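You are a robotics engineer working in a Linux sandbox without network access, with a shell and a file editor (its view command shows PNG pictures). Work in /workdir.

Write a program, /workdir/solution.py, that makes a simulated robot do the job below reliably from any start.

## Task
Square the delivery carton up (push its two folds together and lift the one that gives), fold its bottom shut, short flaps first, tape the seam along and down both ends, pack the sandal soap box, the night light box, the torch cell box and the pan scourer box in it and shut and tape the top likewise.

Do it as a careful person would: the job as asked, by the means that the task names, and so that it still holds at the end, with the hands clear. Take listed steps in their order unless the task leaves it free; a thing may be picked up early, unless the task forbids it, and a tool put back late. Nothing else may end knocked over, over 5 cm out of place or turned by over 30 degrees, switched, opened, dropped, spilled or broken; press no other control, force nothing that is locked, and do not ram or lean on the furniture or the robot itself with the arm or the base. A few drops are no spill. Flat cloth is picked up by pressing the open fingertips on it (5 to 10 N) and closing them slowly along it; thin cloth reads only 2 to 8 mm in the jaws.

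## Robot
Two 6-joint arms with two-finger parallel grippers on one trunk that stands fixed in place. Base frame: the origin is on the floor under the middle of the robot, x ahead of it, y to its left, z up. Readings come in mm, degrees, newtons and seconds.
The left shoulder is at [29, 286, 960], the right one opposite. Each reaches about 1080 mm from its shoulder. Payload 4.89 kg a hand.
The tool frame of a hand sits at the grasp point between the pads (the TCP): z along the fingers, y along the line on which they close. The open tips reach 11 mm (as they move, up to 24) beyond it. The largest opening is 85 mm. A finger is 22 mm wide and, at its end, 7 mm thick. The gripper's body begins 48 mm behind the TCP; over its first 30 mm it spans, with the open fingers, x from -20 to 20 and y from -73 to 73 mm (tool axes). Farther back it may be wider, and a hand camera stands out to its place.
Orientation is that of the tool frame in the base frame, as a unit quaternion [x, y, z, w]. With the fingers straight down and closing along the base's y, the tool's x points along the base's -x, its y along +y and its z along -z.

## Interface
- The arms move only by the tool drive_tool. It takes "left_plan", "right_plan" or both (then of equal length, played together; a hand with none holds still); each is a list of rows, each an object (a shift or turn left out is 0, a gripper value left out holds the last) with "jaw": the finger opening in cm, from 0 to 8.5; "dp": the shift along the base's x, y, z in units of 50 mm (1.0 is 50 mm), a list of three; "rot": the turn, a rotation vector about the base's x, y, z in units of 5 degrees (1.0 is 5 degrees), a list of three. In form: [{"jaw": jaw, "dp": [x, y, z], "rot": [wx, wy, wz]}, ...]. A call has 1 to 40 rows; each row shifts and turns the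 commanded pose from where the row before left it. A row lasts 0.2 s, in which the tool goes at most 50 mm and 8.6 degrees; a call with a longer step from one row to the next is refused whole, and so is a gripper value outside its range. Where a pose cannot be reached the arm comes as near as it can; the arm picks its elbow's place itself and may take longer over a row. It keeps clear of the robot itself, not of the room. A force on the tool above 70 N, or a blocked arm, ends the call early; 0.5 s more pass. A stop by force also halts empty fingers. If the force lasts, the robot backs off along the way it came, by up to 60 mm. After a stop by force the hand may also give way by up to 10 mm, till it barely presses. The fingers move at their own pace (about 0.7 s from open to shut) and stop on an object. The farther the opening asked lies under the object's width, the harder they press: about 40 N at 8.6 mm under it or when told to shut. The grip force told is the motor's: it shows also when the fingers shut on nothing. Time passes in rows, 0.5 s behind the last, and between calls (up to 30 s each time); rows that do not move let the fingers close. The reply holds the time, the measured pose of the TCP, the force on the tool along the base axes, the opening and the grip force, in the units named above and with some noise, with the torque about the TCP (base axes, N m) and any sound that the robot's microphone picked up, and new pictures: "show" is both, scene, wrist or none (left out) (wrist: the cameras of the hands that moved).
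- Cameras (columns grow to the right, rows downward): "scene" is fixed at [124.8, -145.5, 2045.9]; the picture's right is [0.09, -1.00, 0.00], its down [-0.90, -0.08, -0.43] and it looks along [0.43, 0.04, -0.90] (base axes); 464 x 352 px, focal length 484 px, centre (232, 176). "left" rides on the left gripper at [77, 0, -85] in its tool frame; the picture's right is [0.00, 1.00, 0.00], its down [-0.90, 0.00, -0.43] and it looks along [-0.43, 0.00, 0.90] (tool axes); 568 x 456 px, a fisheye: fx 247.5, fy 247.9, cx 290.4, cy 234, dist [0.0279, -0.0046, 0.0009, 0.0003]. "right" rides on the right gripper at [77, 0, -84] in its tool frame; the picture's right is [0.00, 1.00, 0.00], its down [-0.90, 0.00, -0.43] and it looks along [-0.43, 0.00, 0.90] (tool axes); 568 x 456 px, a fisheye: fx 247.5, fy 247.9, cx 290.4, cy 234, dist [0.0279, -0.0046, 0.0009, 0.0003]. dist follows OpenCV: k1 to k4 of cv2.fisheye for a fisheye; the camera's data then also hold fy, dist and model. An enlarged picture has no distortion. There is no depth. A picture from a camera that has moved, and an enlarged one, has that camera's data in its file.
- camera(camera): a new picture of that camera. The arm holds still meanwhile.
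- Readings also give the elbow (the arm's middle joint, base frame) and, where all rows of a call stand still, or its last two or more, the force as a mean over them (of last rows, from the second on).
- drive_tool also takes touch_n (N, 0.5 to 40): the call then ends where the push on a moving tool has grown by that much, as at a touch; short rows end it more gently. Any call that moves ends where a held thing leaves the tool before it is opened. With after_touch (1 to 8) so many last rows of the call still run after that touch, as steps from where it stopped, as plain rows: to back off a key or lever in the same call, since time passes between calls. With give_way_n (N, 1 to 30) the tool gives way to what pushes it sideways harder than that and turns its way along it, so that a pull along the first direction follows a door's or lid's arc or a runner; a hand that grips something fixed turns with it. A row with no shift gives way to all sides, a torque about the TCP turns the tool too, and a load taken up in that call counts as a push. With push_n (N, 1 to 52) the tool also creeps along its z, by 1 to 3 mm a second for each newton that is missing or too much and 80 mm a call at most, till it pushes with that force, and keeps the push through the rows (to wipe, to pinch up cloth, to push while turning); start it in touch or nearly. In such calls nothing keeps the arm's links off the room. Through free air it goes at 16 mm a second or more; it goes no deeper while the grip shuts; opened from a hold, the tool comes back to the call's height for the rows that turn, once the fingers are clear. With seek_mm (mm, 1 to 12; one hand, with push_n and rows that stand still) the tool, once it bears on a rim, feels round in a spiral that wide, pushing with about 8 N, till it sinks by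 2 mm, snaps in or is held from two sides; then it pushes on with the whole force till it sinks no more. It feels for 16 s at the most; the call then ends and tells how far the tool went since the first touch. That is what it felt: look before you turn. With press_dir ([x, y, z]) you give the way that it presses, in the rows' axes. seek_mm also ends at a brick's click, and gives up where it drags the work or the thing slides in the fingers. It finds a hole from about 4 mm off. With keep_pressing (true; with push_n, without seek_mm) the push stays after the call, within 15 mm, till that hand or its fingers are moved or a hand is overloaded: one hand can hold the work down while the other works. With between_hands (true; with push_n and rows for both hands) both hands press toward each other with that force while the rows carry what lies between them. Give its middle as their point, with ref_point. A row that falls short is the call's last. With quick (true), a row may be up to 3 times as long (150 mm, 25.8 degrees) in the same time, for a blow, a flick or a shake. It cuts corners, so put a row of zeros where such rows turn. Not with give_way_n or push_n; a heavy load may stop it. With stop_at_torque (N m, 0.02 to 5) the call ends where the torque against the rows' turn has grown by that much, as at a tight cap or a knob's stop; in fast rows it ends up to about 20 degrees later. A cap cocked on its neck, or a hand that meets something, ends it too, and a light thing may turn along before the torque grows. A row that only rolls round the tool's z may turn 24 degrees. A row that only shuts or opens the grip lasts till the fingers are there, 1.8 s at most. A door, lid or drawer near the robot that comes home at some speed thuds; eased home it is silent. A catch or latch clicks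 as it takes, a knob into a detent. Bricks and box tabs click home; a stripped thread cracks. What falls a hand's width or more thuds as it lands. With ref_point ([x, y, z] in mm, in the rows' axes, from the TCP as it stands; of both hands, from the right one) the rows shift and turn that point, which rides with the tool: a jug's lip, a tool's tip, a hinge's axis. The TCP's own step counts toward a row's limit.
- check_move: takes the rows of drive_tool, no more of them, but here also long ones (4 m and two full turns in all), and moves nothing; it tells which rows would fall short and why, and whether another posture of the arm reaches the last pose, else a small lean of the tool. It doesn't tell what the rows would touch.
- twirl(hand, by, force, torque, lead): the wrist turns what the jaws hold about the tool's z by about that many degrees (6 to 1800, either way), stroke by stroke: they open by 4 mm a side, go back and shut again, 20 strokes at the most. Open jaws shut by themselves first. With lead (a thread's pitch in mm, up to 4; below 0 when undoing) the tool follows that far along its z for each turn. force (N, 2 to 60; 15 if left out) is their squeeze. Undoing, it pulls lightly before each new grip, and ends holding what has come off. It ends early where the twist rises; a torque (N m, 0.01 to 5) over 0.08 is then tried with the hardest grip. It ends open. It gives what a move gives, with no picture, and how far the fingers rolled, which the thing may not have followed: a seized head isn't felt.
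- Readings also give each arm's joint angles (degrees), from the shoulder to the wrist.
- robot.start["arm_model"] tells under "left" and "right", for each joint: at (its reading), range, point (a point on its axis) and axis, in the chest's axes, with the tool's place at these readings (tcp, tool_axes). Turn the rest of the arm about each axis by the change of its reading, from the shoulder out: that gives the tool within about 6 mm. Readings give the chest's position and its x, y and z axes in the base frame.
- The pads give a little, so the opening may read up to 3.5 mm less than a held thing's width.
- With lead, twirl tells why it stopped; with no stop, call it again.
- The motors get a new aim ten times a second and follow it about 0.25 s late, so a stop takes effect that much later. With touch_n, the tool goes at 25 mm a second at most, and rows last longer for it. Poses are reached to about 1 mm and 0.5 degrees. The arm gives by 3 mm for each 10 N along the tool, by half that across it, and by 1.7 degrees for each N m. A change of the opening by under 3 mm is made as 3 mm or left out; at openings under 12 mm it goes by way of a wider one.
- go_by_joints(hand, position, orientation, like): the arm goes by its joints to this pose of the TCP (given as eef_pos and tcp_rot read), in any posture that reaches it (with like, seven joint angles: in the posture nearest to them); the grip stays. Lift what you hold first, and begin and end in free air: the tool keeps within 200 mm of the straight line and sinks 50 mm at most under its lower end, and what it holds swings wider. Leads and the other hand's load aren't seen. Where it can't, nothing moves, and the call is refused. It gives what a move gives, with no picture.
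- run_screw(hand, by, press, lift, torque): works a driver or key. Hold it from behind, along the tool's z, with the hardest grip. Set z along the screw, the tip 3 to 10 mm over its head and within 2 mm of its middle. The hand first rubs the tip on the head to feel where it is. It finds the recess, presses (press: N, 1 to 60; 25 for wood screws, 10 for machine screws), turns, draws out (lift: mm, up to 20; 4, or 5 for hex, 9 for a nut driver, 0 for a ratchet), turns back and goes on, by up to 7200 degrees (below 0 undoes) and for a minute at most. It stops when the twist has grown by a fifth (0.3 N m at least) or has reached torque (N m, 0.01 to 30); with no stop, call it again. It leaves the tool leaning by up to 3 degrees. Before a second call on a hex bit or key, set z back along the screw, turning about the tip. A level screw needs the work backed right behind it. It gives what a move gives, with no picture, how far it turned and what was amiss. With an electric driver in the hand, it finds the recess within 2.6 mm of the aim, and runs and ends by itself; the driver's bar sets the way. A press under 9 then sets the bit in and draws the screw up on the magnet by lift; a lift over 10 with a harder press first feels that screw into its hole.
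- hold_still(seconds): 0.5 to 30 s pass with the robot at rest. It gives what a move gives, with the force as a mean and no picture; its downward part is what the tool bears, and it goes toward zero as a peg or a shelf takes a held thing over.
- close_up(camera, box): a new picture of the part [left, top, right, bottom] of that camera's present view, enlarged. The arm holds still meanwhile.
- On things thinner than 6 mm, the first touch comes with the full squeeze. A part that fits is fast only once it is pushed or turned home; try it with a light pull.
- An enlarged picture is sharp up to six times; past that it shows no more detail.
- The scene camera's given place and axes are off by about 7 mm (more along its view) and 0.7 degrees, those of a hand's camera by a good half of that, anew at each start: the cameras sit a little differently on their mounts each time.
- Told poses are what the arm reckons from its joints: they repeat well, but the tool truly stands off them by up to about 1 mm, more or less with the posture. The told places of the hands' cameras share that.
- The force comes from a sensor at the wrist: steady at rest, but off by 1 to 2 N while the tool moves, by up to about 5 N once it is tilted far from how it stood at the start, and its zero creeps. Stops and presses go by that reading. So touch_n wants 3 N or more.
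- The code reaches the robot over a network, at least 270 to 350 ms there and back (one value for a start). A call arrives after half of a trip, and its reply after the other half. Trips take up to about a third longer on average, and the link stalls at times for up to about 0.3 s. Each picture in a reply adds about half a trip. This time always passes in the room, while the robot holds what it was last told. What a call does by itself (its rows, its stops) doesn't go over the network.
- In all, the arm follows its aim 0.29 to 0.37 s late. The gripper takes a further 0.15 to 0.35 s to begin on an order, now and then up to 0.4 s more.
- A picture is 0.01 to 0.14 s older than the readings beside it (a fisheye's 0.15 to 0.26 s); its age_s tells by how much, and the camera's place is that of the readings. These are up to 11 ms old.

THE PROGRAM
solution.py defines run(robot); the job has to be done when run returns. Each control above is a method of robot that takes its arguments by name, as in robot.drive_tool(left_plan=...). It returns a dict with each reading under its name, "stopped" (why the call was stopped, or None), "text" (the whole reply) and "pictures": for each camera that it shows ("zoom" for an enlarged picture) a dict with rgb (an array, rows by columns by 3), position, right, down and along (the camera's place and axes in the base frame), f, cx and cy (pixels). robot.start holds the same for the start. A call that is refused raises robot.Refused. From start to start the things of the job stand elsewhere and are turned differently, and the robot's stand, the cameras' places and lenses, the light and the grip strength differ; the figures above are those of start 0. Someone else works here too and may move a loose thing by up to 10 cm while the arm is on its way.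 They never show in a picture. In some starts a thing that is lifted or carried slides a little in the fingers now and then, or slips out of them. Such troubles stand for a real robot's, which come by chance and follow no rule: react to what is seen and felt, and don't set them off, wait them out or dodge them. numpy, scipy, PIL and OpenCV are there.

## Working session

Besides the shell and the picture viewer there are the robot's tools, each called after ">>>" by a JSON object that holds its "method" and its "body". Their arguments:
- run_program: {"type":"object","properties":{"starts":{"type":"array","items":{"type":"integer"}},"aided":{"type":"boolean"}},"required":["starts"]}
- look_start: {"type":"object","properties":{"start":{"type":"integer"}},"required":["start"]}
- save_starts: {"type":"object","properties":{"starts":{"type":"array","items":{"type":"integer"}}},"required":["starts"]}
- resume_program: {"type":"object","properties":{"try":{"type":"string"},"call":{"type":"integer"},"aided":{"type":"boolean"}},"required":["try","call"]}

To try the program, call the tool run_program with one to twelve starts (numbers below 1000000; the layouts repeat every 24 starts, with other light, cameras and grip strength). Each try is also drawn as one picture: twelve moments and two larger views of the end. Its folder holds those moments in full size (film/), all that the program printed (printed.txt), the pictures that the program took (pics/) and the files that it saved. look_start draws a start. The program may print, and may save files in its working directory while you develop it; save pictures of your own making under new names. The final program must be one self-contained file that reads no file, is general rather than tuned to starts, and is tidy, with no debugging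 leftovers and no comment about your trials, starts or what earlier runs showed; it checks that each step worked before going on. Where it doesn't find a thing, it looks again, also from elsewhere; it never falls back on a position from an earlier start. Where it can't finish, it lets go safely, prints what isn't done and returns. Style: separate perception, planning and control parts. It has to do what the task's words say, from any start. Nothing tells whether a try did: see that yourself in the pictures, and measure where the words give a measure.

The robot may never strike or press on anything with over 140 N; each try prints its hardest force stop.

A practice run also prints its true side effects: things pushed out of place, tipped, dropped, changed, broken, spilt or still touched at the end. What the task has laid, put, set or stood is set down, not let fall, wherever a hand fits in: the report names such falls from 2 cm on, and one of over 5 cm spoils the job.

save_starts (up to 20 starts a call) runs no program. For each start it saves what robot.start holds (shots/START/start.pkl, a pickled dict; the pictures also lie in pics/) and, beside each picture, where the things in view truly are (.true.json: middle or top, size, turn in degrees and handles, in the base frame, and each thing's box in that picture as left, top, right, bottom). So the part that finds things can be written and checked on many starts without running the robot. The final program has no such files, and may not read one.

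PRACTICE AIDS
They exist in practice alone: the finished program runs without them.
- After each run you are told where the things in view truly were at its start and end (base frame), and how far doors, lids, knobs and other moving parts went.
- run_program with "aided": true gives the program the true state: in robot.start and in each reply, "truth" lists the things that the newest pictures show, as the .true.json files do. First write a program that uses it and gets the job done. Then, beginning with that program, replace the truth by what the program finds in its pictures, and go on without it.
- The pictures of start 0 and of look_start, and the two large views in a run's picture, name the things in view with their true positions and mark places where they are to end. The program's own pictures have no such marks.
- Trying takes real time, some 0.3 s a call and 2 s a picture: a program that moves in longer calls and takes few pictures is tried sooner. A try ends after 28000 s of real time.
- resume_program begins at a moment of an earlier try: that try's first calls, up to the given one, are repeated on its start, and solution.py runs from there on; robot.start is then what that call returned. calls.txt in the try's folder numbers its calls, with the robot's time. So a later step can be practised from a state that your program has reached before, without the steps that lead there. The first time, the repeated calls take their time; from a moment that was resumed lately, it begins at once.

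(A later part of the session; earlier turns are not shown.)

>>> {"method": "run_program", "body": {"starts": [72,73,74,75,76,77,78,79,80,81,82,83]}}

```text
start 72: the program ran to its end; ended at 1388 s after 438 calls; force stops 0; side effects: none; picture: runs/052_start72/film.png
truly, at the start (base frame, mm): delivery carton middle [710.0, -222.0, 742.0], turned -40.0 degrees; sandal soap box middle [697.0, 136.0, 760.0], turned 84.0 degrees; delivery carton inside top [681.0, -256.0, 818.0], turned -40.0 degrees; night light box middle [619.0, 140.0, 762.0], turned 79.0 degrees; torch cell box middle [543.0, 160.0, 758.0], turned 83.0 degrees; pan scourer box middle [465.0, 165.0, 763.0], turned 78.0 degrees; picking tray middle [581.0, 150.0, 747.0], turned 81.0 degrees; delivery carton left bottom flap middle [628.0, -264.0, 748.0], turned to 0.0 degrees (shut 90.0, open 0.0); delivery carton front bottom flap middle [653.0, -289.0, 742.0], turned to 0.0 degrees (shut 90.0, open 0.0); delivery carton left wall middle [683.0, -199.0, 748.0], turned to 2.0 degrees (shut 90.0, open 0.0); delivery carton back bottom flap middle [767.0, -386.0, 751.0], turned to 0.0 degrees (shut 90.0, open 0.0); delivery carton left top flap middle [738.0, -134.0, 748.0], turned to 0.0 degrees (shut 90.0, open 0.0); delivery carton back wall middle [824.0, -319.0, 751.0], turned to 178.0 degrees (shut 90.0, open 0.0); delivery carton front top flap middle [768.0, -154.0, 742.0], turned to 0.0 degrees (shut 90.0, open 0.0); carton leaflet middle [993.0, -66.0, 873.0], turned -56.0 degrees; delivery carton back top flap middle [882.0, -251.0, 751.0], turned to 0.0 degrees (shut 90.0, open 0.0)
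truly, at the end (base frame, mm): delivery carton middle [688.0, -97.0, 792.0], turned -36.0 degrees
truly, parts that move: delivery carton left bottom flap turns from 90 (shut) to 0 (open) degrees: 0 at the start, 0 to 149.5 on the way, 89.7 at the end; delivery carton front bottom flap turns from 90 (shut) to 0 (open) degrees: 0 at the start, 0 to 90.4 on the way, 90.1 at the end; delivery carton left wall turns from 90 (shut) to 0 (open) degrees: 2 at the start, 2 to 134.5 on the way, 90.9 at the end; delivery carton back bottom flap turns from 90 (shut) to 0 (open) degrees: 0 at the start, 0 to 90.5 on the way, 90 at the end; delivery carton left top flap turns from 90 (shut) to 0 (open) degrees: 0 at the start, 0 to 141 on the way, 90 at the end; delivery carton back wall turns from 90 (shut) to 0 (open) degrees: 178 at the start, 45.5 to 178 on the way, 89.1 at the end; delivery carton front top flap turns from 90 (shut) to 0 (open) degrees: 0 at the start, -38.9 to 90.3 on the way, 90.3 at the end; delivery carton back top flap turns from 90 (shut) to 0 (open) degrees: 0 at the start, -42.3 to 90.3 on the way, 90.2 at the end
Could not square the carton up: the carton does not stay square
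Could not square the carton up: the carton does not stay square
Could not square the carton up: the carton does not stay square
Could not tape the top: the roller does not meet the carton where it should
The carton is packed and taped.

start 73: the program ran to its end; ended at 978 s after 307 calls; force stops 0; side effects: none; picture: runs/052_start73/film.png
truly, at the start (base frame, mm): delivery carton middle [514.0, -161.0, 742.0], turned -90.0 degrees; sandal soap box middle [696.0, 161.0, 760.0], turned 111.0 degrees; delivery carton inside top [469.0, -161.0, 818.0], turned -90.0 degrees; night light box middle [624.0, 129.0, 762.0], turned 106.0 degrees; torch cell box middle [547.0, 112.0, 758.0], turned 110.0 degrees; pan scourer box middle [476.0, 80.0, 763.0], turned 105.0 degrees; delivery carton back top flap middle [602.0, -311.0, 751.0], turned to 0.0 degrees (shut 90.0, open 0.0); picking tray middle [586.0, 121.0, 747.0], turned 108.0 degrees; delivery carton back wall middle [514.0, -311.0, 751.0], turned to 178.0 degrees (shut 90.0, open 0.0); carton leaflet middle [856.0, -277.0, 873.0], turned -94.0 degrees; delivery carton front top flap middle [603.0, -161.0, 742.0], turned to 0.0 degrees (shut 90.0, open 0.0); delivery carton back bottom flap middle [425.0, -311.0, 751.0], turned to 0.0 degrees (shut 90.0, open 0.0); delivery carton left top flap middle [599.0, -126.0, 748.0], turned to 0.0 degrees (shut 90.0, open 0.0); delivery carton left wall middle [514.0, -126.0, 748.0], turned to 2.0 degrees (shut 90.0, open 0.0); delivery carton front bottom flap middle [425.0, -161.0, 742.0], turned to 0.0 degrees (shut 90.0, open 0.0); red tape gun middle [490.0, -603.0, 769.0], turned 25.0 degrees
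truly, at the end (base frame, mm): delivery carton middle [632.0, -140.0, 792.0], turned -50.0 degrees; red tape gun middle [495.0, -600.0, 769.0], turned 25.0 degrees
truly, parts that move: delivery carton back top flap turns from 90 (shut) to 0 (open) degrees: 0 at the start, -42.3 to 90.3 on the way, 90.2 at the end; delivery carton back wall turns from 90 (shut) to 0 (open) degrees: 178 at the start, 45 to 178 on the way, 89.3 at the end; delivery carton front top flap turns from 90 (shut) to 0 (open) degrees: 0 at the start, -38.9 to 90.3 on the way, 90.3 at the end; delivery carton back bottom flap turns from 90 (shut) to 0 (open) degrees: 0 at the start, 0 to 90.5 on the way, 90 at the end; delivery carton left top flap turns from 90 (shut) to 0 (open) degrees: 0 at the start, 0 to 141 on the way, 90 at the end; delivery carton left wall turns from 90 (shut) to 0 (open) degrees: 2 at the start, 2 to 135 on the way, 90.7 at the end; delivery carton front bottom flap turns from 90 (shut) to 0 (open) degrees: 0 at the start, 0 to 90.4 on the way, 90 at the end; delivery carton left bottom flap turns from 90 (shut) to 0 (open) degrees: 0 at the start, 0 to 151.5 on the way, 89.7 at the end
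The carton is packed and taped.

start 74: the program ran to its end; ended at 999 s after 304 calls; force stops 0; side effects: none; picture: runs/052_start74/film.png
truly, at the start (base frame, mm): delivery carton middle [484.0, 43.0, 742.0], turned -80.0 degrees; sandal soap box middle [308.0, 364.0, 760.0], turned -92.0 degrees; delivery carton inside top [440.0, 35.0, 818.0], turned -80.0 degrees; night light box middle [386.0, 365.0, 762.0], turned -97.0 degrees; torch cell box middle [463.0, 350.0, 758.0], turned -93.0 degrees; pan scourer box middle [541.0, 351.0, 763.0], turned -98.0 degrees; delivery carton front top flap middle [571.0, 58.0, 742.0], turned to 0.0 degrees (shut 90.0, open 0.0); delivery carton left top flap middle [562.0, 92.0, 748.0], turned to 0.0 degrees (shut 90.0, open 0.0); delivery carton back top flap middle [597.0, -90.0, 751.0], turned to 0.0 degrees (shut 90.0, open 0.0); delivery carton left wall middle [478.0, 77.0, 748.0], turned to 2.0 degrees (shut 90.0, open 0.0); delivery carton back wall middle [509.0, -105.0, 751.0], turned to 178.0 degrees (shut 90.0, open 0.0); picking tray middle [425.0, 358.0, 747.0], turned -95.0 degrees; delivery carton front bottom flap middle [396.0, 27.0, 742.0], turned to 0.0 degrees (shut 90.0, open 0.0); delivery carton left bottom flap middle [394.0, 63.0, 748.0], turned to 0.0 degrees (shut 90.0, open 0.0); delivery carton back bottom flap middle [422.0, -120.0, 751.0], turned to 0.0 degrees (shut 90.0, open 0.0); carton leaflet middle [826.0, 93.0, 873.0], turned -69.0 degrees
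truly, at the end (base frame, mm): delivery carton middle [567.0, 35.0, 792.0], turned -30.0 degrees; picking tray middle [424.0, 358.0, 747.0], turned -95.0 degrees
truly, parts that move: delivery carton front top flap turns from 90 (shut) to 0 (open) degrees: 0 at the start, -39.4 to 90.3 on the way, 90.3 at the end; delivery carton left top flap turns from 90 (shut) to 0 (open) degrees: 0 at the start, 0 to 140.7 on the way, 90 at the end; delivery carton back top flap turns from 90 (shut) to 0 (open) degrees: 0 at the start, -43 to 90.3 on the way, 90.3 at the end; delivery carton left wall turns from 90 (shut) to 0 (open) degrees: 2 at the start, 2 to 135 on the way, 90.7 at the end; delivery carton back wall turns from 90 (shut) to 0 (open) degrees: 178 at the start, 45 to 178 on the way, 89.3 at the end; delivery carton front bottom flap turns from 90 (shut) to 0 (open) degrees: 0 at the start, 0 to 90.5 on the way, 90 at the end; delivery carton left bottom flap turns from 90 (shut) to 0 (open) degrees: 0 at the start, 0 to 160.7 on the way, 89.7 at the end; delivery carton back bottom flap turns from 90 (shut) to 0 (open) degrees: 0 at the start, 0 to 90.6 on the way, 90 at the end
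The carton is packed and taped.

start 75: the program ran to its end; ended at 1399 s after 431 calls; force stops 0; side effects: none; picture: runs/052_start75/film.png
truly, at the start (base frame, mm): delivery carton middle [401.0, -95.0, 742.0], turned -107.0 degrees; sandal soap box middle [380.0, 127.0, 760.0], turned -5.0 degrees; delivery carton inside top [358.0, -82.0, 818.0], turned -107.0 degrees; night light box middle [383.0, 205.0, 762.0], turned -10.0 degrees; torch cell box middle [403.0, 281.0, 758.0], turned -6.0 degrees; pan scourer box middle [406.0, 360.0, 763.0], turned -11.0 degrees; carton leaflet middle [737.0, -134.0, 873.0], turned -105.0 degrees; picking tray middle [393.0, 243.0, 747.0], turned -8.0 degrees; delivery carton front top flap middle [486.0, -121.0, 742.0], turned to 0.0 degrees (shut 90.0, open 0.0); delivery carton back top flap middle [442.0, -264.0, 751.0], turned to 0.0 degrees (shut 90.0, open 0.0); delivery carton left top flap middle [492.0, -86.0, 748.0], turned to 0.0 degrees (shut 90.0, open 0.0); delivery carton back wall middle [357.0, -238.0, 751.0], turned to 178.0 degrees (shut 90.0, open 0.0); delivery carton left wall middle [411.0, -61.0, 748.0], turned to 2.0 degrees (shut 90.0, open 0.0); red tape gun middle [439.0, -485.0, 769.0], turned 4.0 degrees
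truly, at the end (base frame, mm): delivery carton middle [419.0, -26.0, 792.0], turned -20.0 degrees; red tape gun middle [438.0, -484.0, 769.0], turned 5.0 degrees; picking tray middle [393.0, 243.0, 747.0], turned -8.0 degrees
truly, parts that move: delivery carton front top flap turns from 90 (shut) to 0 (open) degrees: 0 at the start, -44.1 to 90.3 on the way, 90.3 at the end; delivery carton back top flap turns from 90 (shut) to 0 (open) degrees: 0 at the start, -39.1 to 90.3 on the way, 90.2 at the end; delivery carton left top flap turns from 90 (shut) to 0 (open) degrees: 0 at the start, 0 to 140.8 on the way, 90 at the end; delivery carton back wall turns from 90 (shut) to 0 (open) degrees: 178 at the start, 45 to 178 on the way, 90.4 at the end; delivery carton left wall turns from 90 (shut) to 0 (open) degrees: 2 at the start, 2 to 135 on the way, 89.6 at the end; delivery carton left bottom flap turns from 90 (shut) to 0 (open) degrees: 0 at the start, 0 to 155.3 on the way, 89.7 at the end; delivery carton front bottom flap turns from 90 (shut) to 0 (open) degrees: 0 at the start, 0 to 90.4 on the way, 90 at the end; delivery carton back bottom flap turns from 90 (shut) to 0 (open) degrees: 0 at the start, 0 to 90.6 on the way, 90 at the end
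Could not tape the top: there is no room to work on the carton
The carton is packed and taped.

start 76: the program ran to its end; ended at 1067 s after 321 calls; force stops 0; side effects: none; picture: runs/052_start76/film.png
truly, at the start (base frame, mm): delivery carton middle [718.0, -150.0, 742.0], turned -57.0 degrees; sandal soap box middle [787.0, 117.0, 760.0], turned 89.0 degrees; delivery carton inside top [681.0, -174.0, 818.0], turned -57.0 degrees; night light box middle [708.0, 114.0, 762.0], turned 84.0 degrees; torch cell box middle [631.0, 126.0, 758.0], turned 88.0 degrees; pan scourer box middle [553.0, 123.0, 763.0], turned 83.0 degrees; delivery carton back bottom flap middle [726.0, -324.0, 751.0], turned to 0.0 degrees (shut 90.0, open 0.0); delivery carton front bottom flap middle [644.0, -198.0, 742.0], turned to 0.0 degrees (shut 90.0, open 0.0); delivery carton back wall middle [800.0, -275.0, 751.0], turned to 178.0 degrees (shut 90.0, open 0.0); delivery carton left bottom flap middle [628.0, -167.0, 748.0], turned to 0.0 degrees (shut 90.0, open 0.0); delivery carton left wall middle [699.0, -120.0, 748.0], turned to 2.0 degrees (shut 90.0, open 0.0); delivery carton back top flap middle [875.0, -227.0, 751.0], turned to 0.0 degrees (shut 90.0, open 0.0); picking tray middle [670.0, 120.0, 747.0], turned 86.0 degrees; delivery carton front top flap middle [793.0, -101.0, 742.0], turned to 0.0 degrees (shut 90.0, open 0.0); delivery carton left top flap middle [770.0, -74.0, 748.0], turned to 0.0 degrees (shut 90.0, open 0.0); red tape gun middle [870.0, -516.0, 769.0], turned 43.0 degrees
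truly, at the end (base frame, mm): delivery carton middle [725.0, -91.0, 792.0], turned -40.0 degrees
truly, parts that move: delivery carton back bottom flap turns from 90 (shut) to 0 (open) degrees: 0 at the start, 0 to 90.5 on the way, 90 at the end; delivery carton front bottom flap turns from 90 (shut) to 0 (open) degrees: 0 at the start, 0 to 90.4 on the way, 90 at the end; delivery carton back wall turns from 90 (shut) to 0 (open) degrees: 178 at the start, 45 to 178 on the way, 89.6 at the end; delivery carton left bottom flap turns from 90 (shut) to 0 (open) degrees: 0 at the start, 0 to 149.1 on the way, 89.7 at the end; delivery carton left wall turns from 90 (shut) to 0 (open) degrees: 2 at the start, 2 to 135 on the way, 90.4 at the end; delivery carton back top flap turns from 90 (shut) to 0 (open) degrees: 0 at the start, -37.1 to 90.3 on the way, 90.2 at the end; delivery carton front top flap turns from 90 (shut) to 0 (open) degrees: 0 at the start, -45.2 to 90.3 on the way, 90.3 at the end; delivery carton left top flap turns from 90 (shut) to 0 (open) degrees: 0 at the start, 0 to 141.1 on the way, 90 at the end
The carton is packed and taped.

start 77: the program ran to its end; ended at 1040 s after 320 calls; force stops 0; side effects: none; picture: runs/052_start77/film.png
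truly, at the start (base frame, mm): delivery carton middle [696.0, -109.0, 742.0], turned -82.0 degrees; sandal soap box middle [626.0, 153.0, 760.0], turned -103.0 degrees; delivery carton inside top [652.0, -115.0, 818.0], turned -82.0 degrees; night light box middle [703.0, 139.0, 762.0], turned -108.0 degrees; torch cell box middle [775.0, 109.0, 758.0], turned -104.0 degrees; pan scourer box middle [853.0, 95.0, 763.0], turned -109.0 degrees; delivery carton front bottom flap middle [608.0, -121.0, 742.0], turned to 0.0 degrees (shut 90.0, open 0.0); delivery carton left bottom flap middle [607.0, -86.0, 748.0], turned to 0.0 degrees (shut 90.0, open 0.0); delivery carton back bottom flap middle [629.0, -270.0, 751.0], turned to 0.0 degrees (shut 90.0, open 0.0); delivery carton left wall middle [692.0, -74.0, 748.0], turned to 2.0 degrees (shut 90.0, open 0.0); delivery carton back wall middle [717.0, -258.0, 751.0], turned to 178.0 degrees (shut 90.0, open 0.0); picking tray middle [739.0, 124.0, 747.0], turned -106.0 degrees; delivery carton left top flap middle [776.0, -63.0, 748.0], turned to 0.0 degrees (shut 90.0, open 0.0); delivery carton front top flap middle [784.0, -97.0, 742.0], turned to 0.0 degrees (shut 90.0, open 0.0); delivery carton back top flap middle [805.0, -245.0, 751.0], turned to 0.0 degrees (shut 90.0, open 0.0); red tape gun middle [656.0, -486.0, 769.0], turned 16.0 degrees
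truly, at the end (base frame, mm): delivery carton middle [667.0, -128.0, 792.0], turned -39.0 degrees
truly, parts that move: delivery carton front bottom flap turns from 90 (shut) to 0 (open) degrees: 0 at the start, 0 to 90.4 on the way, 90.1 at the end; delivery carton left bottom flap turns from 90 (shut) to 0 (open) degrees: 0 at the start, 0 to 154.2 on the way, 89.7 at the end; delivery carton back bottom flap turns from 90 (shut) to 0 (open) degrees: 0 at the start, 0 to 90.5 on the way, 90 at the end; delivery carton left wall turns from 90 (shut) to 0 (open) degrees: 2 at the start, 2 to 135 on the way, 90.3 at the end; delivery carton back wall turns from 90 (shut) to 0 (open) degrees: 178 at the start, 45 to 178 on the way, 89.7 at the end; delivery carton left top flap turns from 90 (shut) to 0 (open) degrees: 0 at the start, 0 to 150.3 on the way, 91.1 at the end; delivery carton front top flap turns from 90 (shut) to 0 (open) degrees: 0 at the start, -36.9 to 90.4 on the way, 90.4 at the end; delivery carton back top flap turns from 90 (shut) to 0 (open) degrees: 0 at the start, -44.3 to 90.3 on the way, 90.3 at the end
The carton is packed and taped.

start 78: the program ran to its end; ended at 989 s after 308 calls; force stops 0; side effects: none; picture: runs/052_start78/film.png
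truly, at the start (base frame, mm): delivery carton middle [544.0, -167.0, 742.0], turned -79.0 degrees; sandal soap box middle [436.0, 57.0, 760.0], turned -56.0 degrees; delivery carton inside top [500.0, -175.0, 818.0], turned -79.0 degrees; night light box middle [499.0, 104.0, 762.0], turned -61.0 degrees; torch cell box middle [570.0, 137.0, 758.0], turned -57.0 degrees; pan scourer box middle [633.0, 184.0, 763.0], turned -62.0 degrees; picking tray middle [534.0, 121.0, 747.0], turned -59.0 degrees; delivery carton back wall middle [572.0, -314.0, 751.0], turned to 178.0 degrees (shut 90.0, open 0.0); delivery carton back top flap middle [659.0, -298.0, 751.0], turned to 0.0 degrees (shut 90.0, open 0.0); delivery carton back bottom flap middle [485.0, -331.0, 751.0], turned to 0.0 degrees (shut 90.0, open 0.0); delivery carton front top flap middle [631.0, -150.0, 742.0], turned to 0.0 degrees (shut 90.0, open 0.0); delivery carton front bottom flap middle [457.0, -184.0, 742.0], turned to 0.0 degrees (shut 90.0, open 0.0); delivery carton left wall middle [537.0, -133.0, 748.0], turned to 2.0 degrees (shut 90.0, open 0.0); delivery carton left top flap middle [621.0, -117.0, 748.0], turned to 0.0 degrees (shut 90.0, open 0.0); delivery carton left bottom flap middle [454.0, -149.0, 748.0], turned to 0.0 degrees (shut 90.0, open 0.0); red tape gun middle [636.0, -568.0, 769.0], turned 16.0 degrees
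truly, at the end (base frame, mm): delivery carton middle [596.0, -190.0, 792.0], turned -50.0 degrees
truly, parts that move: delivery carton back wall turns from 90 (shut) to 0 (open) degrees: 178 at the start, 45 to 178 on the way, 89.5 at the end; delivery carton back top flap turns from 90 (shut) to 0 (open) degrees: 0 at the start, -39.3 to 90.3 on the way, 90.2 at the end; delivery carton back bottom flap turns from 90 (shut) to 0 (open) degrees: 0 at the start, 0 to 90.6 on the way, 90 at the end; delivery carton front top flap turns from 90 (shut) to 0 (open) degrees: 0 at the start, -42 to 90.3 on the way, 90.3 at the end; delivery carton front bottom flap turns from 90 (shut) to 0 (open) degrees: 0 at the start, 0 to 90.4 on the way, 90 at the end; delivery carton left wall turns from 90 (shut) to 0 (open) degrees: 2 at the start, 2 to 135 on the way, 90.5 at the end; delivery carton left top flap turns from 90 (shut) to 0 (open) degrees: 0 at the start, 0 to 140.2 on the way, 90 at the end; delivery carton left bottom flap turns from 90 (shut) to 0 (open) degrees: 0 at the start, 0 to 156.2 on the way, 89.7 at the end
The carton is packed and taped.

start 79: the program ran to its end; ended at 1128 s after 358 calls; force stops 0; side effects: none; picture: runs/052_start79/film.png
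truly, at the start (base frame, mm): delivery carton middle [471.0, -167.0, 742.0], turned -70.0 degrees; sandal soap box middle [622.0, 109.0, 760.0], turned 77.0 degrees; delivery carton inside top [429.0, -183.0, 818.0], turned -70.0 degrees; night light box middle [545.0, 122.0, 762.0], turned 72.0 degrees; torch cell box middle [472.0, 152.0, 758.0], turned 76.0 degrees; pan scourer box middle [395.0, 165.0, 763.0], turned 71.0 degrees; delivery carton back wall middle [523.0, -307.0, 751.0], turned to 178.0 degrees (shut 90.0, open 0.0); delivery carton back bottom flap middle [440.0, -339.0, 751.0], turned to 0.0 degrees (shut 90.0, open 0.0); delivery carton back top flap middle [606.0, -276.0, 751.0], turned to 0.0 degrees (shut 90.0, open 0.0); red tape gun middle [486.0, -561.0, 769.0], turned 24.0 degrees; picking tray middle [509.0, 137.0, 747.0], turned 74.0 degrees; delivery carton front bottom flap middle [388.0, -198.0, 742.0], turned to 0.0 degrees (shut 90.0, open 0.0); delivery carton left wall middle [458.0, -134.0, 748.0], turned to 2.0 degrees (shut 90.0, open 0.0); delivery carton front top flap middle [554.0, -136.0, 742.0], turned to 0.0 degrees (shut 90.0, open 0.0); delivery carton left bottom flap middle [379.0, -164.0, 748.0], turned to 0.0 degrees (shut 90.0, open 0.0); delivery carton left top flap middle [538.0, -104.0, 748.0], turned to 0.0 degrees (shut 90.0, open 0.0)
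truly, at the end (base frame, mm): delivery carton middle [535.0, -126.0, 792.0], turned -39.0 degrees; red tape gun middle [491.0, -559.0, 769.0], turned 24.0 degrees
truly, parts that move: delivery carton back wall turns from 90 (shut) to 0 (open) degrees: 178 at the start, 45 to 178 on the way, 89.4 at the end; delivery carton back bottom flap turns from 90 (shut) to 0 (open) degrees: 0 at the start, 0 to 90.7 on the way, 90 at the end; delivery carton back top flap turns from 90 (shut) to 0 (open) degrees: 0 at the start, -43.7 to 90.3 on the way, 90.2 at the end; delivery carton front bottom flap turns from 90 (shut) to 0 (open) degrees: 0 at the start, 0 to 90.5 on the way, 90 at the end; delivery carton left wall turns from 90 (shut) to 0 (open) degrees: 2 at the start, 2 to 135 on the way, 90.6 at the end; delivery carton front top flap turns from 90 (shut) to 0 (open) degrees: 0 at the start, -39 to 90.3 on the way, 90.3 at the end; delivery carton left bottom flap turns from 90 (shut) to 0 (open) degrees: 0 at the start, 0 to 160.4 on the way, 89.7 at the end; delivery carton left top flap turns from 90 (shut) to 0 (open) degrees: 0 at the start, 0 to 140.4 on the way, 90 at the end
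Could not pack the night light box: the fingers missed the night light box
Could not tape the top: what the right hand held has slipped out
The carton is packed and taped.

start 80: the program ran to its end; ended at 1004 s after 308 calls; force stops 0; side effects: none; picture: runs/052_start80/film.png
truly, at the start (base frame, mm): delivery carton middle [613.0, -119.0, 742.0], turned -73.0 degrees; sandal soap box middle [665.0, 165.0, 760.0], turned 107.0 degrees; delivery carton inside top [570.0, -132.0, 818.0], turned -73.0 degrees; night light box middle [591.0, 139.0, 762.0], turned 102.0 degrees; torch cell box middle [513.0, 128.0, 758.0], turned 106.0 degrees; pan scourer box middle [440.0, 101.0, 763.0], turned 101.0 degrees; picking tray middle [552.0, 133.0, 747.0], turned 104.0 degrees; delivery carton back wall middle [658.0, -262.0, 751.0], turned to 178.0 degrees (shut 90.0, open 0.0); delivery carton back bottom flap middle [573.0, -289.0, 751.0], turned to 0.0 degrees (shut 90.0, open 0.0); delivery carton back top flap middle [743.0, -235.0, 751.0], turned to 0.0 degrees (shut 90.0, open 0.0); delivery carton front bottom flap middle [528.0, -146.0, 742.0], turned to 0.0 degrees (shut 90.0, open 0.0); delivery carton left wall middle [602.0, -86.0, 748.0], turned to 2.0 degrees (shut 90.0, open 0.0); delivery carton left bottom flap middle [521.0, -111.0, 748.0], turned to 0.0 degrees (shut 90.0, open 0.0); delivery carton front top flap middle [698.0, -92.0, 742.0], turned to 0.0 degrees (shut 90.0, open 0.0); delivery carton left top flap middle [684.0, -60.0, 748.0], turned to 0.0 degrees (shut 90.0, open 0.0); red tape gun middle [753.0, -519.0, 769.0], turned 8.0 degrees
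truly, at the end (base frame, mm): delivery carton middle [663.0, -134.0, 792.0], turned -49.0 degrees
truly, parts that move: delivery carton back wall turns from 90 (shut) to 0 (open) degrees: 178 at the start, 45 to 178 on the way, 89.3 at the end; delivery carton back bottom flap turns from 90 (shut) to 0 (open) degrees: 0 at the start, 0 to 90.7 on the way, 90 at the end; delivery carton back top flap turns from 90 (shut) to 0 (open) degrees: 0 at the start, -43.7 to 90.3 on the way, 90.2 at the end; delivery carton front bottom flap turns from 90 (shut) to 0 (open) degrees: 0 at the start, 0 to 90.5 on the way, 90 at the end; delivery carton left wall turns from 90 (shut) to 0 (open) degrees: 2 at the start, 2 to 135 on the way, 90.7 at the end; delivery carton left bottom flap turns from 90 (shut) to 0 (open) degrees: 0 at the start, 0 to 163.1 on the way, 89.7 at the end; delivery carton front top flap turns from 90 (shut) to 0 (open) degrees: 0 at the start, -36.4 to 90.3 on the way, 90.3 at the end; delivery carton left top flap turns from 90 (shut) to 0 (open) degrees: 0 at the start, 0 to 140.6 on the way, 90 at the end
The carton is packed and taped.

start 81: the program ran to its end; ended at 988 s after 308 calls; force stops 0; side effects: none; picture: runs/052_start81/film.png
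truly, at the start (base frame, mm): delivery carton middle [764.0, -180.0, 742.0], turned -53.0 degrees; sandal soap box middle [497.0, 77.0, 760.0], turned -72.0 degrees; delivery carton inside top [729.0, -207.0, 818.0], turned -53.0 degrees; night light box middle [571.0, 105.0, 762.0], turned -77.0 degrees; torch cell box middle [648.0, 118.0, 758.0], turned -73.0 degrees; pan scourer box middle [721.0, 146.0, 763.0], turned -78.0 degrees; picking tray middle [609.0, 112.0, 747.0], turned -75.0 degrees; delivery carton left bottom flap middle [675.0, -203.0, 748.0], turned to 0.0 degrees (shut 90.0, open 0.0); delivery carton front bottom flap middle [693.0, -234.0, 742.0], turned to 0.0 degrees (shut 90.0, open 0.0); delivery carton back bottom flap middle [784.0, -353.0, 751.0], turned to 0.0 degrees (shut 90.0, open 0.0); delivery carton left wall middle [743.0, -152.0, 748.0], turned to 2.0 degrees (shut 90.0, open 0.0); delivery carton back wall middle [855.0, -300.0, 751.0], turned to 178.0 degrees (shut 90.0, open 0.0); delivery carton left top flap middle [811.0, -101.0, 748.0], turned to 0.0 degrees (shut 90.0, open 0.0); delivery carton front top flap middle [835.0, -127.0, 742.0], turned to 0.0 degrees (shut 90.0, open 0.0)
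truly, at the end (base frame, mm): delivery carton middle [742.0, -126.0, 792.0], turned -40.0 degrees
truly, parts that move: delivery carton left bottom flap turns from 90 (shut) to 0 (open) degrees: 0 at the start, 0 to 156.2 on the way, 89.7 at the end; delivery carton front bottom flap turns from 90 (shut) to 0 (open) degrees: 0 at the start, 0 to 90.3 on the way, 90 at the end; delivery carton back bottom flap turns from 90 (shut) to 0 (open) degrees: 0 at the start, 0 to 90.5 on the way, 90 at the end; delivery carton left wall turns from 90 (shut) to 0 (open) degrees: 2 at the start, 2 to 135 on the way, 90.3 at the end; delivery carton back wall turns from 90 (shut) to 0 (open) degrees: 178 at the start, 45 to 178 on the way, 89.7 at the end; delivery carton left top flap turns from 90 (shut) to 0 (open) degrees: 0 at the start, 0 to 141.1 on the way, 90 at the end; delivery carton front top flap turns from 90 (shut) to 0 (open) degrees: 0 at the start, -44.8 to 90.3 on the way, 90.3 at the end; delivery carton back top flap turns from 90 (shut) to 0 (open) degrees: 0 at the start, -35.7 to 90.3 on the way, 90.3 at the end
The carton is packed and taped.

start 82: the program ran to its end; ended at 1142 s after 351 calls; force stops 0; side effects: none; picture: runs/052_start82/film.png
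truly, at the start (base frame, mm): delivery carton middle [386.0, -193.0, 742.0], turned -105.0 degrees; sandal soap box middle [502.0, 272.0, 760.0], turned 160.0 degrees; delivery carton inside top [343.0, -182.0, 818.0], turned -105.0 degrees; night light box middle [479.0, 197.0, 762.0], turned 155.0 degrees; torch cell box middle [441.0, 129.0, 758.0], turned 159.0 degrees; pan scourer box middle [417.0, 54.0, 763.0], turned 154.0 degrees; picking tray middle [460.0, 163.0, 747.0], turned 157.0 degrees; delivery carton back top flap middle [434.0, -360.0, 751.0], turned to 0.0 degrees (shut 90.0, open 0.0); carton leaflet middle [730.0, -215.0, 873.0], turned -85.0 degrees; red tape gun middle [432.0, -570.0, 769.0], turned -6.0 degrees; delivery carton front top flap middle [472.0, -215.0, 742.0], turned to 0.0 degrees (shut 90.0, open 0.0); delivery carton back wall middle [348.0, -338.0, 751.0], turned to 178.0 degrees (shut 90.0, open 0.0); delivery carton left top flap middle [477.0, -180.0, 748.0], turned to 0.0 degrees (shut 90.0, open 0.0); delivery carton left wall middle [395.0, -159.0, 748.0], turned to 2.0 degrees (shut 90.0, open 0.0); delivery carton back bottom flap middle [262.0, -316.0, 751.0], turned to 0.0 degrees (shut 90.0, open 0.0)
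truly, at the end (base frame, mm): delivery carton middle [516.0, -154.0, 792.0], turned -40.0 degrees; red tape gun middle [432.0, -569.0, 769.0], turned -5.0 degrees
truly, parts that move: delivery carton back top flap turns from 90 (shut) to 0 (open) degrees: 0 at the start, -38.9 to 90.3 on the way, 90.2 at the end; delivery carton front top flap turns from 90 (shut) to 0 (open) degrees: 0 at the start, -42.9 to 90.3 on the way, 90.3 at the end; delivery carton back wall turns from 90 (shut) to 0 (open) degrees: 178 at the start, 45 to 178 on the way, 89.5 at the end; delivery carton left top flap turns from 90 (shut) to 0 (open) degrees: 0 at the start, 0 to 140 on the way, 90 at the end; delivery carton left wall turns from 90 (shut) to 0 (open) degrees: 2 at the start, 2 to 135 on the way, 90.5 at the end; delivery carton back bottom flap turns from 90 (shut) to 0 (open) degrees: 0 at the start, 0 to 90.6 on the way, 90 at the end; delivery carton left bottom flap turns from 90 (shut) to 0 (open) degrees: 0 at the start, 0 to 150.4 on the way, 89.7 at the end; delivery carton front bottom flap turns from 90 (shut) to 0 (open) degrees: 0 at the start, 0 to 90.5 on the way, 90 at the end
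The carton is packed and taped.

start 83: the program ran to its end; ended at 1198 s after 368 calls; force stops 0; side effects: none; picture: runs/052_start83/film.png
truly, at the start (base frame, mm): delivery carton middle [777.0, -182.0, 742.0], turned -78.0 degrees; sandal soap box middle [858.0, 200.0, 760.0], turned 122.0 degrees; delivery carton inside top [734.0, -192.0, 818.0], turned -78.0 degrees; night light box middle [794.0, 155.0, 762.0], turned 117.0 degrees; torch cell box middle [722.0, 123.0, 758.0], turned 121.0 degrees; pan scourer box middle [658.0, 78.0, 763.0], turned 116.0 degrees; delivery carton front bottom flap middle [690.0, -201.0, 742.0], turned to 0.0 degrees (shut 90.0, open 0.0); delivery carton left bottom flap middle [687.0, -166.0, 748.0], turned to 0.0 degrees (shut 90.0, open 0.0); delivery carton back bottom flap middle [723.0, -348.0, 751.0], turned to 0.0 degrees (shut 90.0, open 0.0); delivery carton left wall middle [770.0, -148.0, 748.0], turned to 2.0 degrees (shut 90.0, open 0.0); delivery carton back wall middle [809.0, -329.0, 751.0], turned to 178.0 degrees (shut 90.0, open 0.0); picking tray middle [758.0, 139.0, 747.0], turned 119.0 degrees; delivery carton left top flap middle [852.0, -130.0, 748.0], turned to 0.0 degrees (shut 90.0, open 0.0); delivery carton front top flap middle [864.0, -163.0, 742.0], turned to 0.0 degrees (shut 90.0, open 0.0); delivery carton back top flap middle [896.0, -309.0, 751.0], turned to 0.0 degrees (shut 90.0, open 0.0)
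truly, at the end (base frame, mm): delivery carton middle [759.0, -105.0, 792.0], turned -40.0 degrees
truly, parts that move: delivery carton front bottom flap turns from 90 (shut) to 0 (open) degrees: 0 at the start, 0 to 90.4 on the way, 90 at the end; delivery carton left bottom flap turns from 90 (shut) to 0 (open) degrees: 0 at the start, 0 to 152.6 on the way, 89.7 at the end; delivery carton back bottom flap turns from 90 (shut) to 0 (open) degrees: 0 at the start, 0 to 90.5 on the way, 90 at the end; delivery carton left wall turns from 90 (shut) to 0 (open) degrees: 2 at the start, 2 to 135 on the way, 90 at the end; delivery carton back wall turns from 90 (shut) to 0 (open) degrees: 178 at the start, 45 to 178 on the way, 90 at the end; delivery carton left top flap turns from 90 (shut) to 0 (open) degrees: 0 at the start, 0 to 141 on the way, 90 at the end; delivery carton front top flap turns from 90 (shut) to 0 (open) degrees: 0 at the start, -37.7 to 90.3 on the way, 90.3 at the end; delivery carton back top flap turns from 90 (shut) to 0 (open) degrees: 0 at the start, -43.7 to 90.3 on the way, 90.3 at the end
Could not pack the night light box: what the right hand held has slipped out
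The carton is packed and taped.
```

```bash
cd /workdir; grep -n "PRINT\|^==" runs/052_start72/log.txt; awk '/^== 2/,/^== 3/' runs/052_start72/log.txt | grep -v " cam " | cut -c1-230 | head -90
```

```text
1:== 0 find the things (call 0, t 0)
35:== 1 make the tape gun ready (call 16, t 41)
36:== 2 square the carton up (call 16, t 41)
57:PRINT Could not square the carton up: the carton does not stay square
62:== 2 square the carton up (call 35, t 123)
85:PRINT Could not square the carton up: the carton does not stay square
90:== 2 square the carton up (call 55, t 201)
113:PRINT Could not square the carton up: the carton does not stay square
118:== 2 square the carton up (call 75, t 279)
143:== 3 stand the carton up (call 91, t 343)
173:== 4 fold the bottom shut (call 106, t 387)
213:== 5 tape the bottom (call 128, t 464)
303:== 6 lay the carton on its side (call 187, t 635)
325:== 7 set the carton on its bottom (call 203, t 685)
353:== 8 open the top (call 219, t 736)
369:== 9 pack the torch cell box (call 229, t 764)
404:== 10 pack the sandal soap box (call 248, t 829)
429:== 11 pack the night light box (call 264, t 870)
450:== 12 pack the pan scourer box (call 278, t 909)
471:== 13 fold the top shut (call 292, t 946)
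500:== 14 tape the top (call 314, t 1020)
578:PRINT Could not tape the top: the roller does not meet the carton where it should
591:== 14 tape the top (call 375, t 1194)
680:== 15 put the tape gun back (call 437, t 1381)
681:== 16 clear the hands (call 437, t 1381)
683:PRINT The carton is packed and taped.
== 2 square the carton up (call 16, t 41)
  17 t48 travel:1756 r26 L[ 610.8 -137.3  889.9] F[-0.2  0.7  0. ] w60/0 R[ 924.8 -403.7  889.9] F[ 0.2 -0.1 -0.1] w60/0 
    locate carton [ 710.1 -221.7  -40.3] share 0.93 moved 0.7 spread [0.4 0.4 0.2] 
    confirm 0.7250838555990051 [ 710.1 -221.7  -40.3] []
    locate torch cell box [555.3 295.2 105.1] share 0.55 moved 142.8 spread [ 6.3 20.1  4.9] 
    locate pan scourer box [462.4 167.2  78.6] share 0.00 moved 0.0 spread [25. 25. 12.] 
  20 t55 square_up:1968 r12 L[ 611.2 -137.1  760.4] F[0.2 1.  1.7] w60/0 R[ 923.6 -401.6  767.4] F[0.2 0.1 0.2] w60/0 
  21 t61 square_up:1971 r20 L[ 611.1 -137.5  759.7] F[-10.1   8.3   1.8] w61/4 R[ 906.  -387.7  812.6] F[ 9.1 -7.7  1.8] w60/0 
  22 t70 square_up:1972 r40 L[ 608.8 -137.1  760.9] F[-2.7  1.9  1.1] w60/1 R[ 813.2 -308.6  910.7] F[ 1.9 -2.1  8.4] w61/2 
  23 t72 square_up:1972 r6 L[ 608.5 -136.2  761.1] F[-2.7  2.3  1.6] w60/0 R[ 792.9 -291.4  911.8] F[ 0.3 -1.5  9.4] w61/3 
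  24 t73 square_up:1974 r14 L[ 597.3 -126.4  775.2] F[-0.3  0.2  1. ] w60/0 stopped in row 3 (left hand): the held thing left the tool; the comman
  25 t76 square_up:1974 r11 L[563.2 -97.4 931.2] F[-0.3  0.2  1.1] w60/0 
  26 t82 square_up:1975 r20 R[ 717.4 -227.8  867.1] F[0.6 0.4 0.1] w60/0 
  27 t102 square_up:1976 r0 L[563.2 -97.6 931.3] F[-0.4  0.   1. ] w60/0 R[ 717.4 -227.8  867. ] F[0.7 0.4 0.1] w60/0 
  28 t107 square_up:1977 r21 R[ 836.  -327.8  981.2] F[ 0.  -0.1 -0.2] w60/0 
  29 t110 travel:1756 r9 L[ 657.4 -169.5 1063.2] F[-0.3  1.2  1.6] w85/0 R[ 559.2 -268.3 1017.8] F[-0.2  0.1 -0.4] w85/0 
    locate carton [ 655.  -176.4  -40.2   39.8] share 0.97 moved 74.9 spread [0.4 0.4 0.2 0.3] 
PRINT Could not square the carton up: the carton does not stay square
  32 t114 note_fall:1741 r0 L[ 657.5 -169.4 1063.1] F[-0.2  1.   1.5] w85/0 R[ 559.4 -268.3 1017.8] F[ 0.1  0.2 -0.3] w85/0 
  33 t116 back_off:1870 r4 L[ 657.8 -169.4 1082.6] F[0.4 0.6 1. ] w85/0 R[ 559.2 -268.3 1037.6] F[ 0.   0.1 -1. ] w85/0 
  34 t119 back_off:1870 r5 L[ 657.7 -169.4 1122.5] F[-0.3  0.3  0.3] w85/0 R[ 559.2 -268.3 1077.8] F[ 0.   0.3 -0.4] w85/0 
  35 t123 back_off:1870 r6 L[ 657.6 -169.4 1182.6] F[-0.3  0.2  0.6] w85/0 R[ 558.8 -268.6 1137.6] F[ 0.3  0.1 -0.9] w85/0 
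== 2 square the carton up (call 35, t 123)
  36 t125 travel:1756 r6 L[ 644.9 -159.8 1035.8] F[-0.3  0.9  2.1] w85/0 R[ 545.7 -259.4  991.4] F[-0.2  0.6 -0.3] w85/0 
    locate carton [ 655.  -176.6  -40.2   40. ] share 0.94 moved 0.2 spread [0.4 0.4 0.2 0.2] 
  39 t130 travel:1756 r12 L[534.9 -74.9 959.9] F[-0.2 -0.2  1. ] w60/0 R[ 890.2 -375.6  959.4] F[0.  0.3 0. ] w60/0 
    locate carton [ 657.2 -177.8  -40.2   40.3] share 0.81 moved 2.5 spread [0.6 0.6 0.2 0.2] 
    confirm 2.524281583641928 [ 655.7 -177.   -40.2] [40.]
    locate pan scourer box [463.8 169.3  77.2] share 0.30 moved 3.1 spread [4.  3.6 6.4] 
  42 t141 square_up:1968 r18 L[536.8 -76.  761.2] F[-0.2  0.8  1. ] w60/0 R[ 869.5 -358.3  842.1] F[0.3 0.3 0. ] w60/0 
  43 t143 square_up:1971 r9 L[559.1 -96.  760.7] F[-0.3  1.2  0.7] w60/0 R[ 842.1 -335.4  839.7] F[ 0.3  0.1 -0.1] w60/0 
  44 t151 square_up:1972 r31 L[554.8 -92.  761.6] F[-3.5  4.7 -0.6] w60/0 R[ 738.2 -247.5  907.9] F[ 4.5 -3.6  0.6] w60/0 
  45 t154 square_up:1974 r14 L[509.1 -54.4 931.9] F[-0.4  0.4  0.8] w60/0 
  46 t159 square_up:1975 r20 R[ 662.3 -182.8  867.9] F[ 1.   0.3 -0.2] w60/0 
  47 t180 square_up:1976 r0 L[509.1 -54.4 931.7] F[-0.3  0.4  0.8] w60/0 R[ 662.3 -182.9  868. ] F[ 0.7  0.1 -0.1] w60/0 
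  48 t185 square_up:1977 r21 R[ 780.3 -282.5  981.2] F[ 0.2 -0.1 -0.1] w60/0 
  49 t188 travel:1756 r9 L[ 603.5 -126.3 1063.1] F[-0.2  0.6  0.9] w85/0 R[ 503.4 -224.1 1018.4] F[ 0.   0.2 -0.2] w85/0 
    locate carton [ 592.1 -122.8  -40.5   41.8] share 0.98 moved 87.4 spread [0.4 0.4 0.2 0.3] 
    locate tray [578.7 157.7  80.5] share 0.34 moved 5.6 spread [1.4 1.  0.5] 
PRINT Could not square the carton up: the carton does not stay square
  52 t192 note_fall:1741 r0 L[ 603.5 -126.3 1063.1] F[-0.1  0.8  1.1] w85/0 R[ 503.5 -224.1 1018.3] F[-0.1  0.1 -0.2] w85/0 
  53 t194 back_off:1870 r4 L[ 603.5 -126.3 1083.6] F[0.4 0.3 0.6] w85/0 R[ 503.7 -224.5 1039.1] F[ 0.   0.3 -0.4] w85/0 
  54 t197 back_off:1870 r5 L[ 603.4 -126.6 1122.7] F[-0.1  0.6  0.9] w85/0 R[ 503.7 -223.4 1079. ] F[ 0.1  0.3 -0.3] w85/0 
  55 t201 back_off:1870 r6 L[ 603.4 -126.  1182.4] F[0.9 0.2 0.4] w85/0 R[ 503.4 -223.5 1138.8] F[-0.2  0.6 -0.6] w85/0 
== 2 square the carton up (call 55, t 201)
  56 t203 travel:1756 r6 L[ 581.1 -104.4 1037.7] F[0.  0.6 1.2] w85/0 R[ 481.9 -204.5  993.7] F[-0.3  0.1  0. ] w85/0 
    locate carton [ 592.4 -122.8  -40.5   41.8] share 0.97 moved 0.4 spread [0.4 0.4 0.2 0.2] 
    locate tray [578.8 157.5  80.2] share 0.35 moved 5.8 spread [1.5 0.9 0.5] 
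  59 t208 travel:1756 r12 L[473.3 -21.2 960.6] F[0.5 0.  0.2] w60/0 R[ 824.3 -321.4  959.5] F[0.2 0.7 0.4] w60/0 
    locate carton [ 594.3 -124.2  -40.5   42.2] share 0.89 moved 2.4 spread [0.5 0.5 0.2 0.2] 
    confirm 2.419574394721355 [ 593.1 -123.3  -40.5] [41.9]
  62 t218 square_up:1968 r18 L[472.7 -21.1 761.2] F[0.  0.7 0.5] w60/0 R[ 804.8 -303.5  846.4] F[ 0.4  0.3 -0.1] w60/0 
  63 t221 square_up:1971 r9 L[494.9 -40.7 761.3] F[0.2 0.4 0.9] w60/0 R[ 777.9 -281.3  845. ] F[0.4 0.1 0.1] w60/0 
  64 t228 square_up:1972 r31 L[491.  -37.3 762.4] F[-1.2  1.7  0.1] w60/0 R[ 676.1 -193.6  908.6] F[ 1.8 -1.1  0.4] w60/0 
  65 t232 square_up:1974 r14 L[445.6   1.3 932.3] F[ 0.3 -0.2  0.5] w60/0 
  66 t237 square_up:1975 r20 R[ 600.6 -129.1  871.3] F[-1.2 -0.5  6.9] w61/2 
  67 t258 square_up:1976 r0 L[445.5   1.3 932.2] F[0.7 0.4 0.3] w60/0 R[ 600.4 -128.7  871.1] F[-1.   0.5  6.5] w61/2 
  68 t263 square_up:1977 r21 R[ 719.  -230.3  982.3] F[ 0.   0.6 -0.2] w60/0 
  69 t266 travel:1756 r9 L[ 539.   -71.1 1062.9] F[0.2 1.2 0.5] w85/0 R[ 442.6 -171.1 1019.7] F[-0.2  0.5  0. ] w85/0 
    locate carton [520.3 -86.2 -41.2  61.2] share 0.89 moved 86.1 spread [0.4 0.4 0.2 0.3] 
    locate tray [582.8 155.5  80.6] share 0.29 moved 4.3 spread [1.4 0.9 0.5] 
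PRINT Could not square the carton up: the carton does not stay square
  72 t270 note_fall:1741 r0 L[ 539.1  -71.1 1062.9] F[0.1 1.2 0.5] w85/0 R[ 442.8 -170.8 1019.6] F[-0.1  0.6  0. ] w85/0 
  73 t272 back_off:1870 r4 L[ 538.7  -71.2 1083. ] F[ 0.   0.7 -0.2] w85/0 R[ 443.  -170.8 1039.5] F[-0.4  0.4 -0.4] w85/0 
  74 t275 back_off:1870 r5 L[ 538.8  -71.1 1123. ] F[-0.3  0.6  0. ] w85/0 R[ 442.9 -171.  1079.3] F[ 0.   0.3 -0.3] w85/0 
  75 t279 back_off:1870 r6 L[ 538.7  -70.8 1183.2] F[-0.3  0.8  0.6] w85/0 R[ 442.4 -171.1 1139.6] F[-0.5  0.  -0.3] w85/0 
== 2 square the carton up (call 75, t 279)
  76 t281 travel:1756 r5 L[ 492.9  -55.9 1053.7] F[-0.2 -0.1  1.1] w85/0 R[ 393.7 -155.3 1009.3] F[ 0.  -0.1 -0.1] w85/0 
    locate carton [520.4 -85.7 -41.3  61. ] share 0.91 moved 0.7 spread [0.4 0.4 0.2 0.3] 
    locate tray [583.4 155.2  80.3] share 0.37 moved 5.0 spread [1.  0.7 0.5] 
  79 t285 travel:1756 r10 L[401.5  18.8 960.9] F[0.5 0.3 0.3] w60/0 R[ 724.7 -264.9  959.3] F[0.1 0.3 0.4] w60/0 
    locate carton [521.4 -86.7 -41.2  61.5] share 0.86 moved 1.6 spread [0.4 0.4 0.2 0.3] 
    confirm 1.5656364635398305 [520.8 -86.1 -41.3] [61.2]
  82 t295 square_up:1968 r18 L[401.7  18.5 760.6] F[-1.3  0.3  2.2] w60/0 R[ 703.7 -246.4  882.5] F[ 0.1 -0.3  0.1] w60/0 
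  83 t298 square_up:1971 r9 L[423.6  -0.9 760.7] F[ 0.3  0.4 -0.2] w60/0 R[ 677.2 -223.9  878.9] F[ 0.1 -0.4  0.4] w60/0 
  84 t305 square_up:1972 r31 L[421.5   1.6 761. ] F[-3.2  3.2 -0.2] w60/0 R[ 602.5 -157.9  908.1] F[ 3.4 -3.2  0.5] w60/0 
  85 t309 square_up:1974 r14 L[377.1  40.4 930.3] F[-0.3  0.6 -0.2] w60/0 
  86 t314 square_up:1975 r20 R[527.6 -91.9 867.2] F[ 1.2 -0.4  1.3] w60/0 
  87 t335 square_up:1976 r0 L[377.1  40.3 930.3] F[0.  0.7 0.1] w60/0 R[527.7 -91.9 867.2] F[1.2 0.  1.1] w60/0 
  88 t340 square_up:1977 r21 R[ 643.8 -194.9  981.4] F[-0.2  0.4  0.3] w60/0 
  89 t343 travel:1756 r10 L[ 469.7  -33.4 1061.5] F[-0.1  1.1  0.3] w85/0 R[ 369.4 -133.4 1018.2] F[ 0.2 -0.2  0.2] w85/0 
    locate carton [506.5 -86.8 -41.1  92.4] share 0.97 moved 17.2 spread [0.4 0.4 0.2 0.2] 
    locate tray [582.4 153.1  80.1] share 0.19 moved 3.7 spread [1.3 1.1 0.7] 
    locate torch cell box [542.7 169.9  84.4] share 0.32 moved 8.9 spread [1.1 1.3 2.1] 
    locate night light box [619.3 144.4  78.2] share 0.31 moved 2.6 spread [1.2 1.4 1.6] 
== 3 stand the carton up (call 91, t 343)
```

```bash
cd /workdir && grep -n "def square_up" -A62 src/70_job.py
```

```text
280:    def square_up(self):
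281-        arms, carton = self.arms, self.scene.carton
282-        if len(carton.form):
283-            self.inspect(carton)
284-        angle = carton.form[0] if len(carton.form) else FLAT
285-        if angle < STILL_FLAT:
286-            self.make_room()
287-        plan = self.approach(carton, lambda: squaring_options(angle))
288-        if arms.move(plan.phases["ready"], 12, touch=15):
289-            raise Failed("a hand met something beside the carton")
290-        carton.become([("card", tube_shape)], [90], [20], others=[[FLAT], [30], [60]])
291-        arms.move(plan.phases["squeeze"], 4)
292-        if arms.move(plan.phases["lift"], 6, touch=30):
293-            raise Failed("neither fold gives")
294-        arms.move(plan.phases["let go"], 15)
295-        arms.move(plan.phases["bend"], 7)
296-        arms.wait(20)
297-        arms.move(plan.phases["leave"], 12)
298-        corner = np.linalg.inv(self.scene.pose(carton)) @ plan.phases["lift"]["left"][-1] @ [-11, 0, tip_length(60), 1]
299-        carton.place = carton.place + (corner[0] + 117) * heading(carton.place[2])
300-        self.inspect(carton)
301-        if abs(carton.form[0] - 90) > 5:
302-            raise Failed("the carton does not stay square")
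303-
304-    # ---- turning the carton ----
305-    def bring(self, steps, later=()):
306-        """Move the carton, if need be, to where these steps can be done, and if possible the later ones too."""
307-        carton = self.scene.carton
308-        room = self.space(carton).room_for(steps, self.scene.pose(carton))
309-        if room < self.wanted_room:
310-            with contextlib.suppress(NoPlace):
311-                self.carry(0, self.middle, carton.solids(), [[*later, *steps], steps][not later:], room + 5)
312-                self.inspect(carton)
313-
314-    def turn_carton(self, turns, middle, solids, wishes):
315-        """Give the carton a quarter turn that leaves its walls' middle at the height `middle`, unless that is done."""
316-        if self.middle == middle:
317-            return
318-        with contextlib.suppress(NoPlace):  # a fallen gun that cannot be reached yet may be once the carton is turned
319-            self.fetch_gun()
320-        try:
321-            self.carry(turns, middle, solids, wishes)
322-        except NoPlace:
323-            self.bring(carrying_steps(self.middle, np.eye(4), middle, turns))
324-            self.carry(turns, middle, solids, wishes)
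325-
326-    def carry(self, turns, middle, solids, wishes, least=3, aside=0):
327-        """Clamp the carton between the hands, turn it and set it down at the best place for what follows.
328-
329-        Of equally good places, that is the nearest to where it stands, shifted by `aside`.
330-        """
331-        arms, scene, carton = self.arms, self.scene, self.scene.carton
332-
333-        def options(target):
334-            return self.space(carton).paired(carrying_steps(self.middle, target, middle, turns), scene.pose(carton))
335-
336-        places = places_near(carton.place + aside, 250, 25, WORK_YAWS)
337-        wishes = [steps + landing_steps(middle, turns) for steps in wishes]
338-        place = self.find_place(carton, places, solids, wishes, 25, options, least)
339-        plan = self.approach(carton, lambda: options(scene.way_to(carton, place)))
340-
341-        def squeeze():
342-            return (arms.force("right") - arms.force("left") - unloaded) @ unit(difference(*arms.aim.values())[0]) / 2
```

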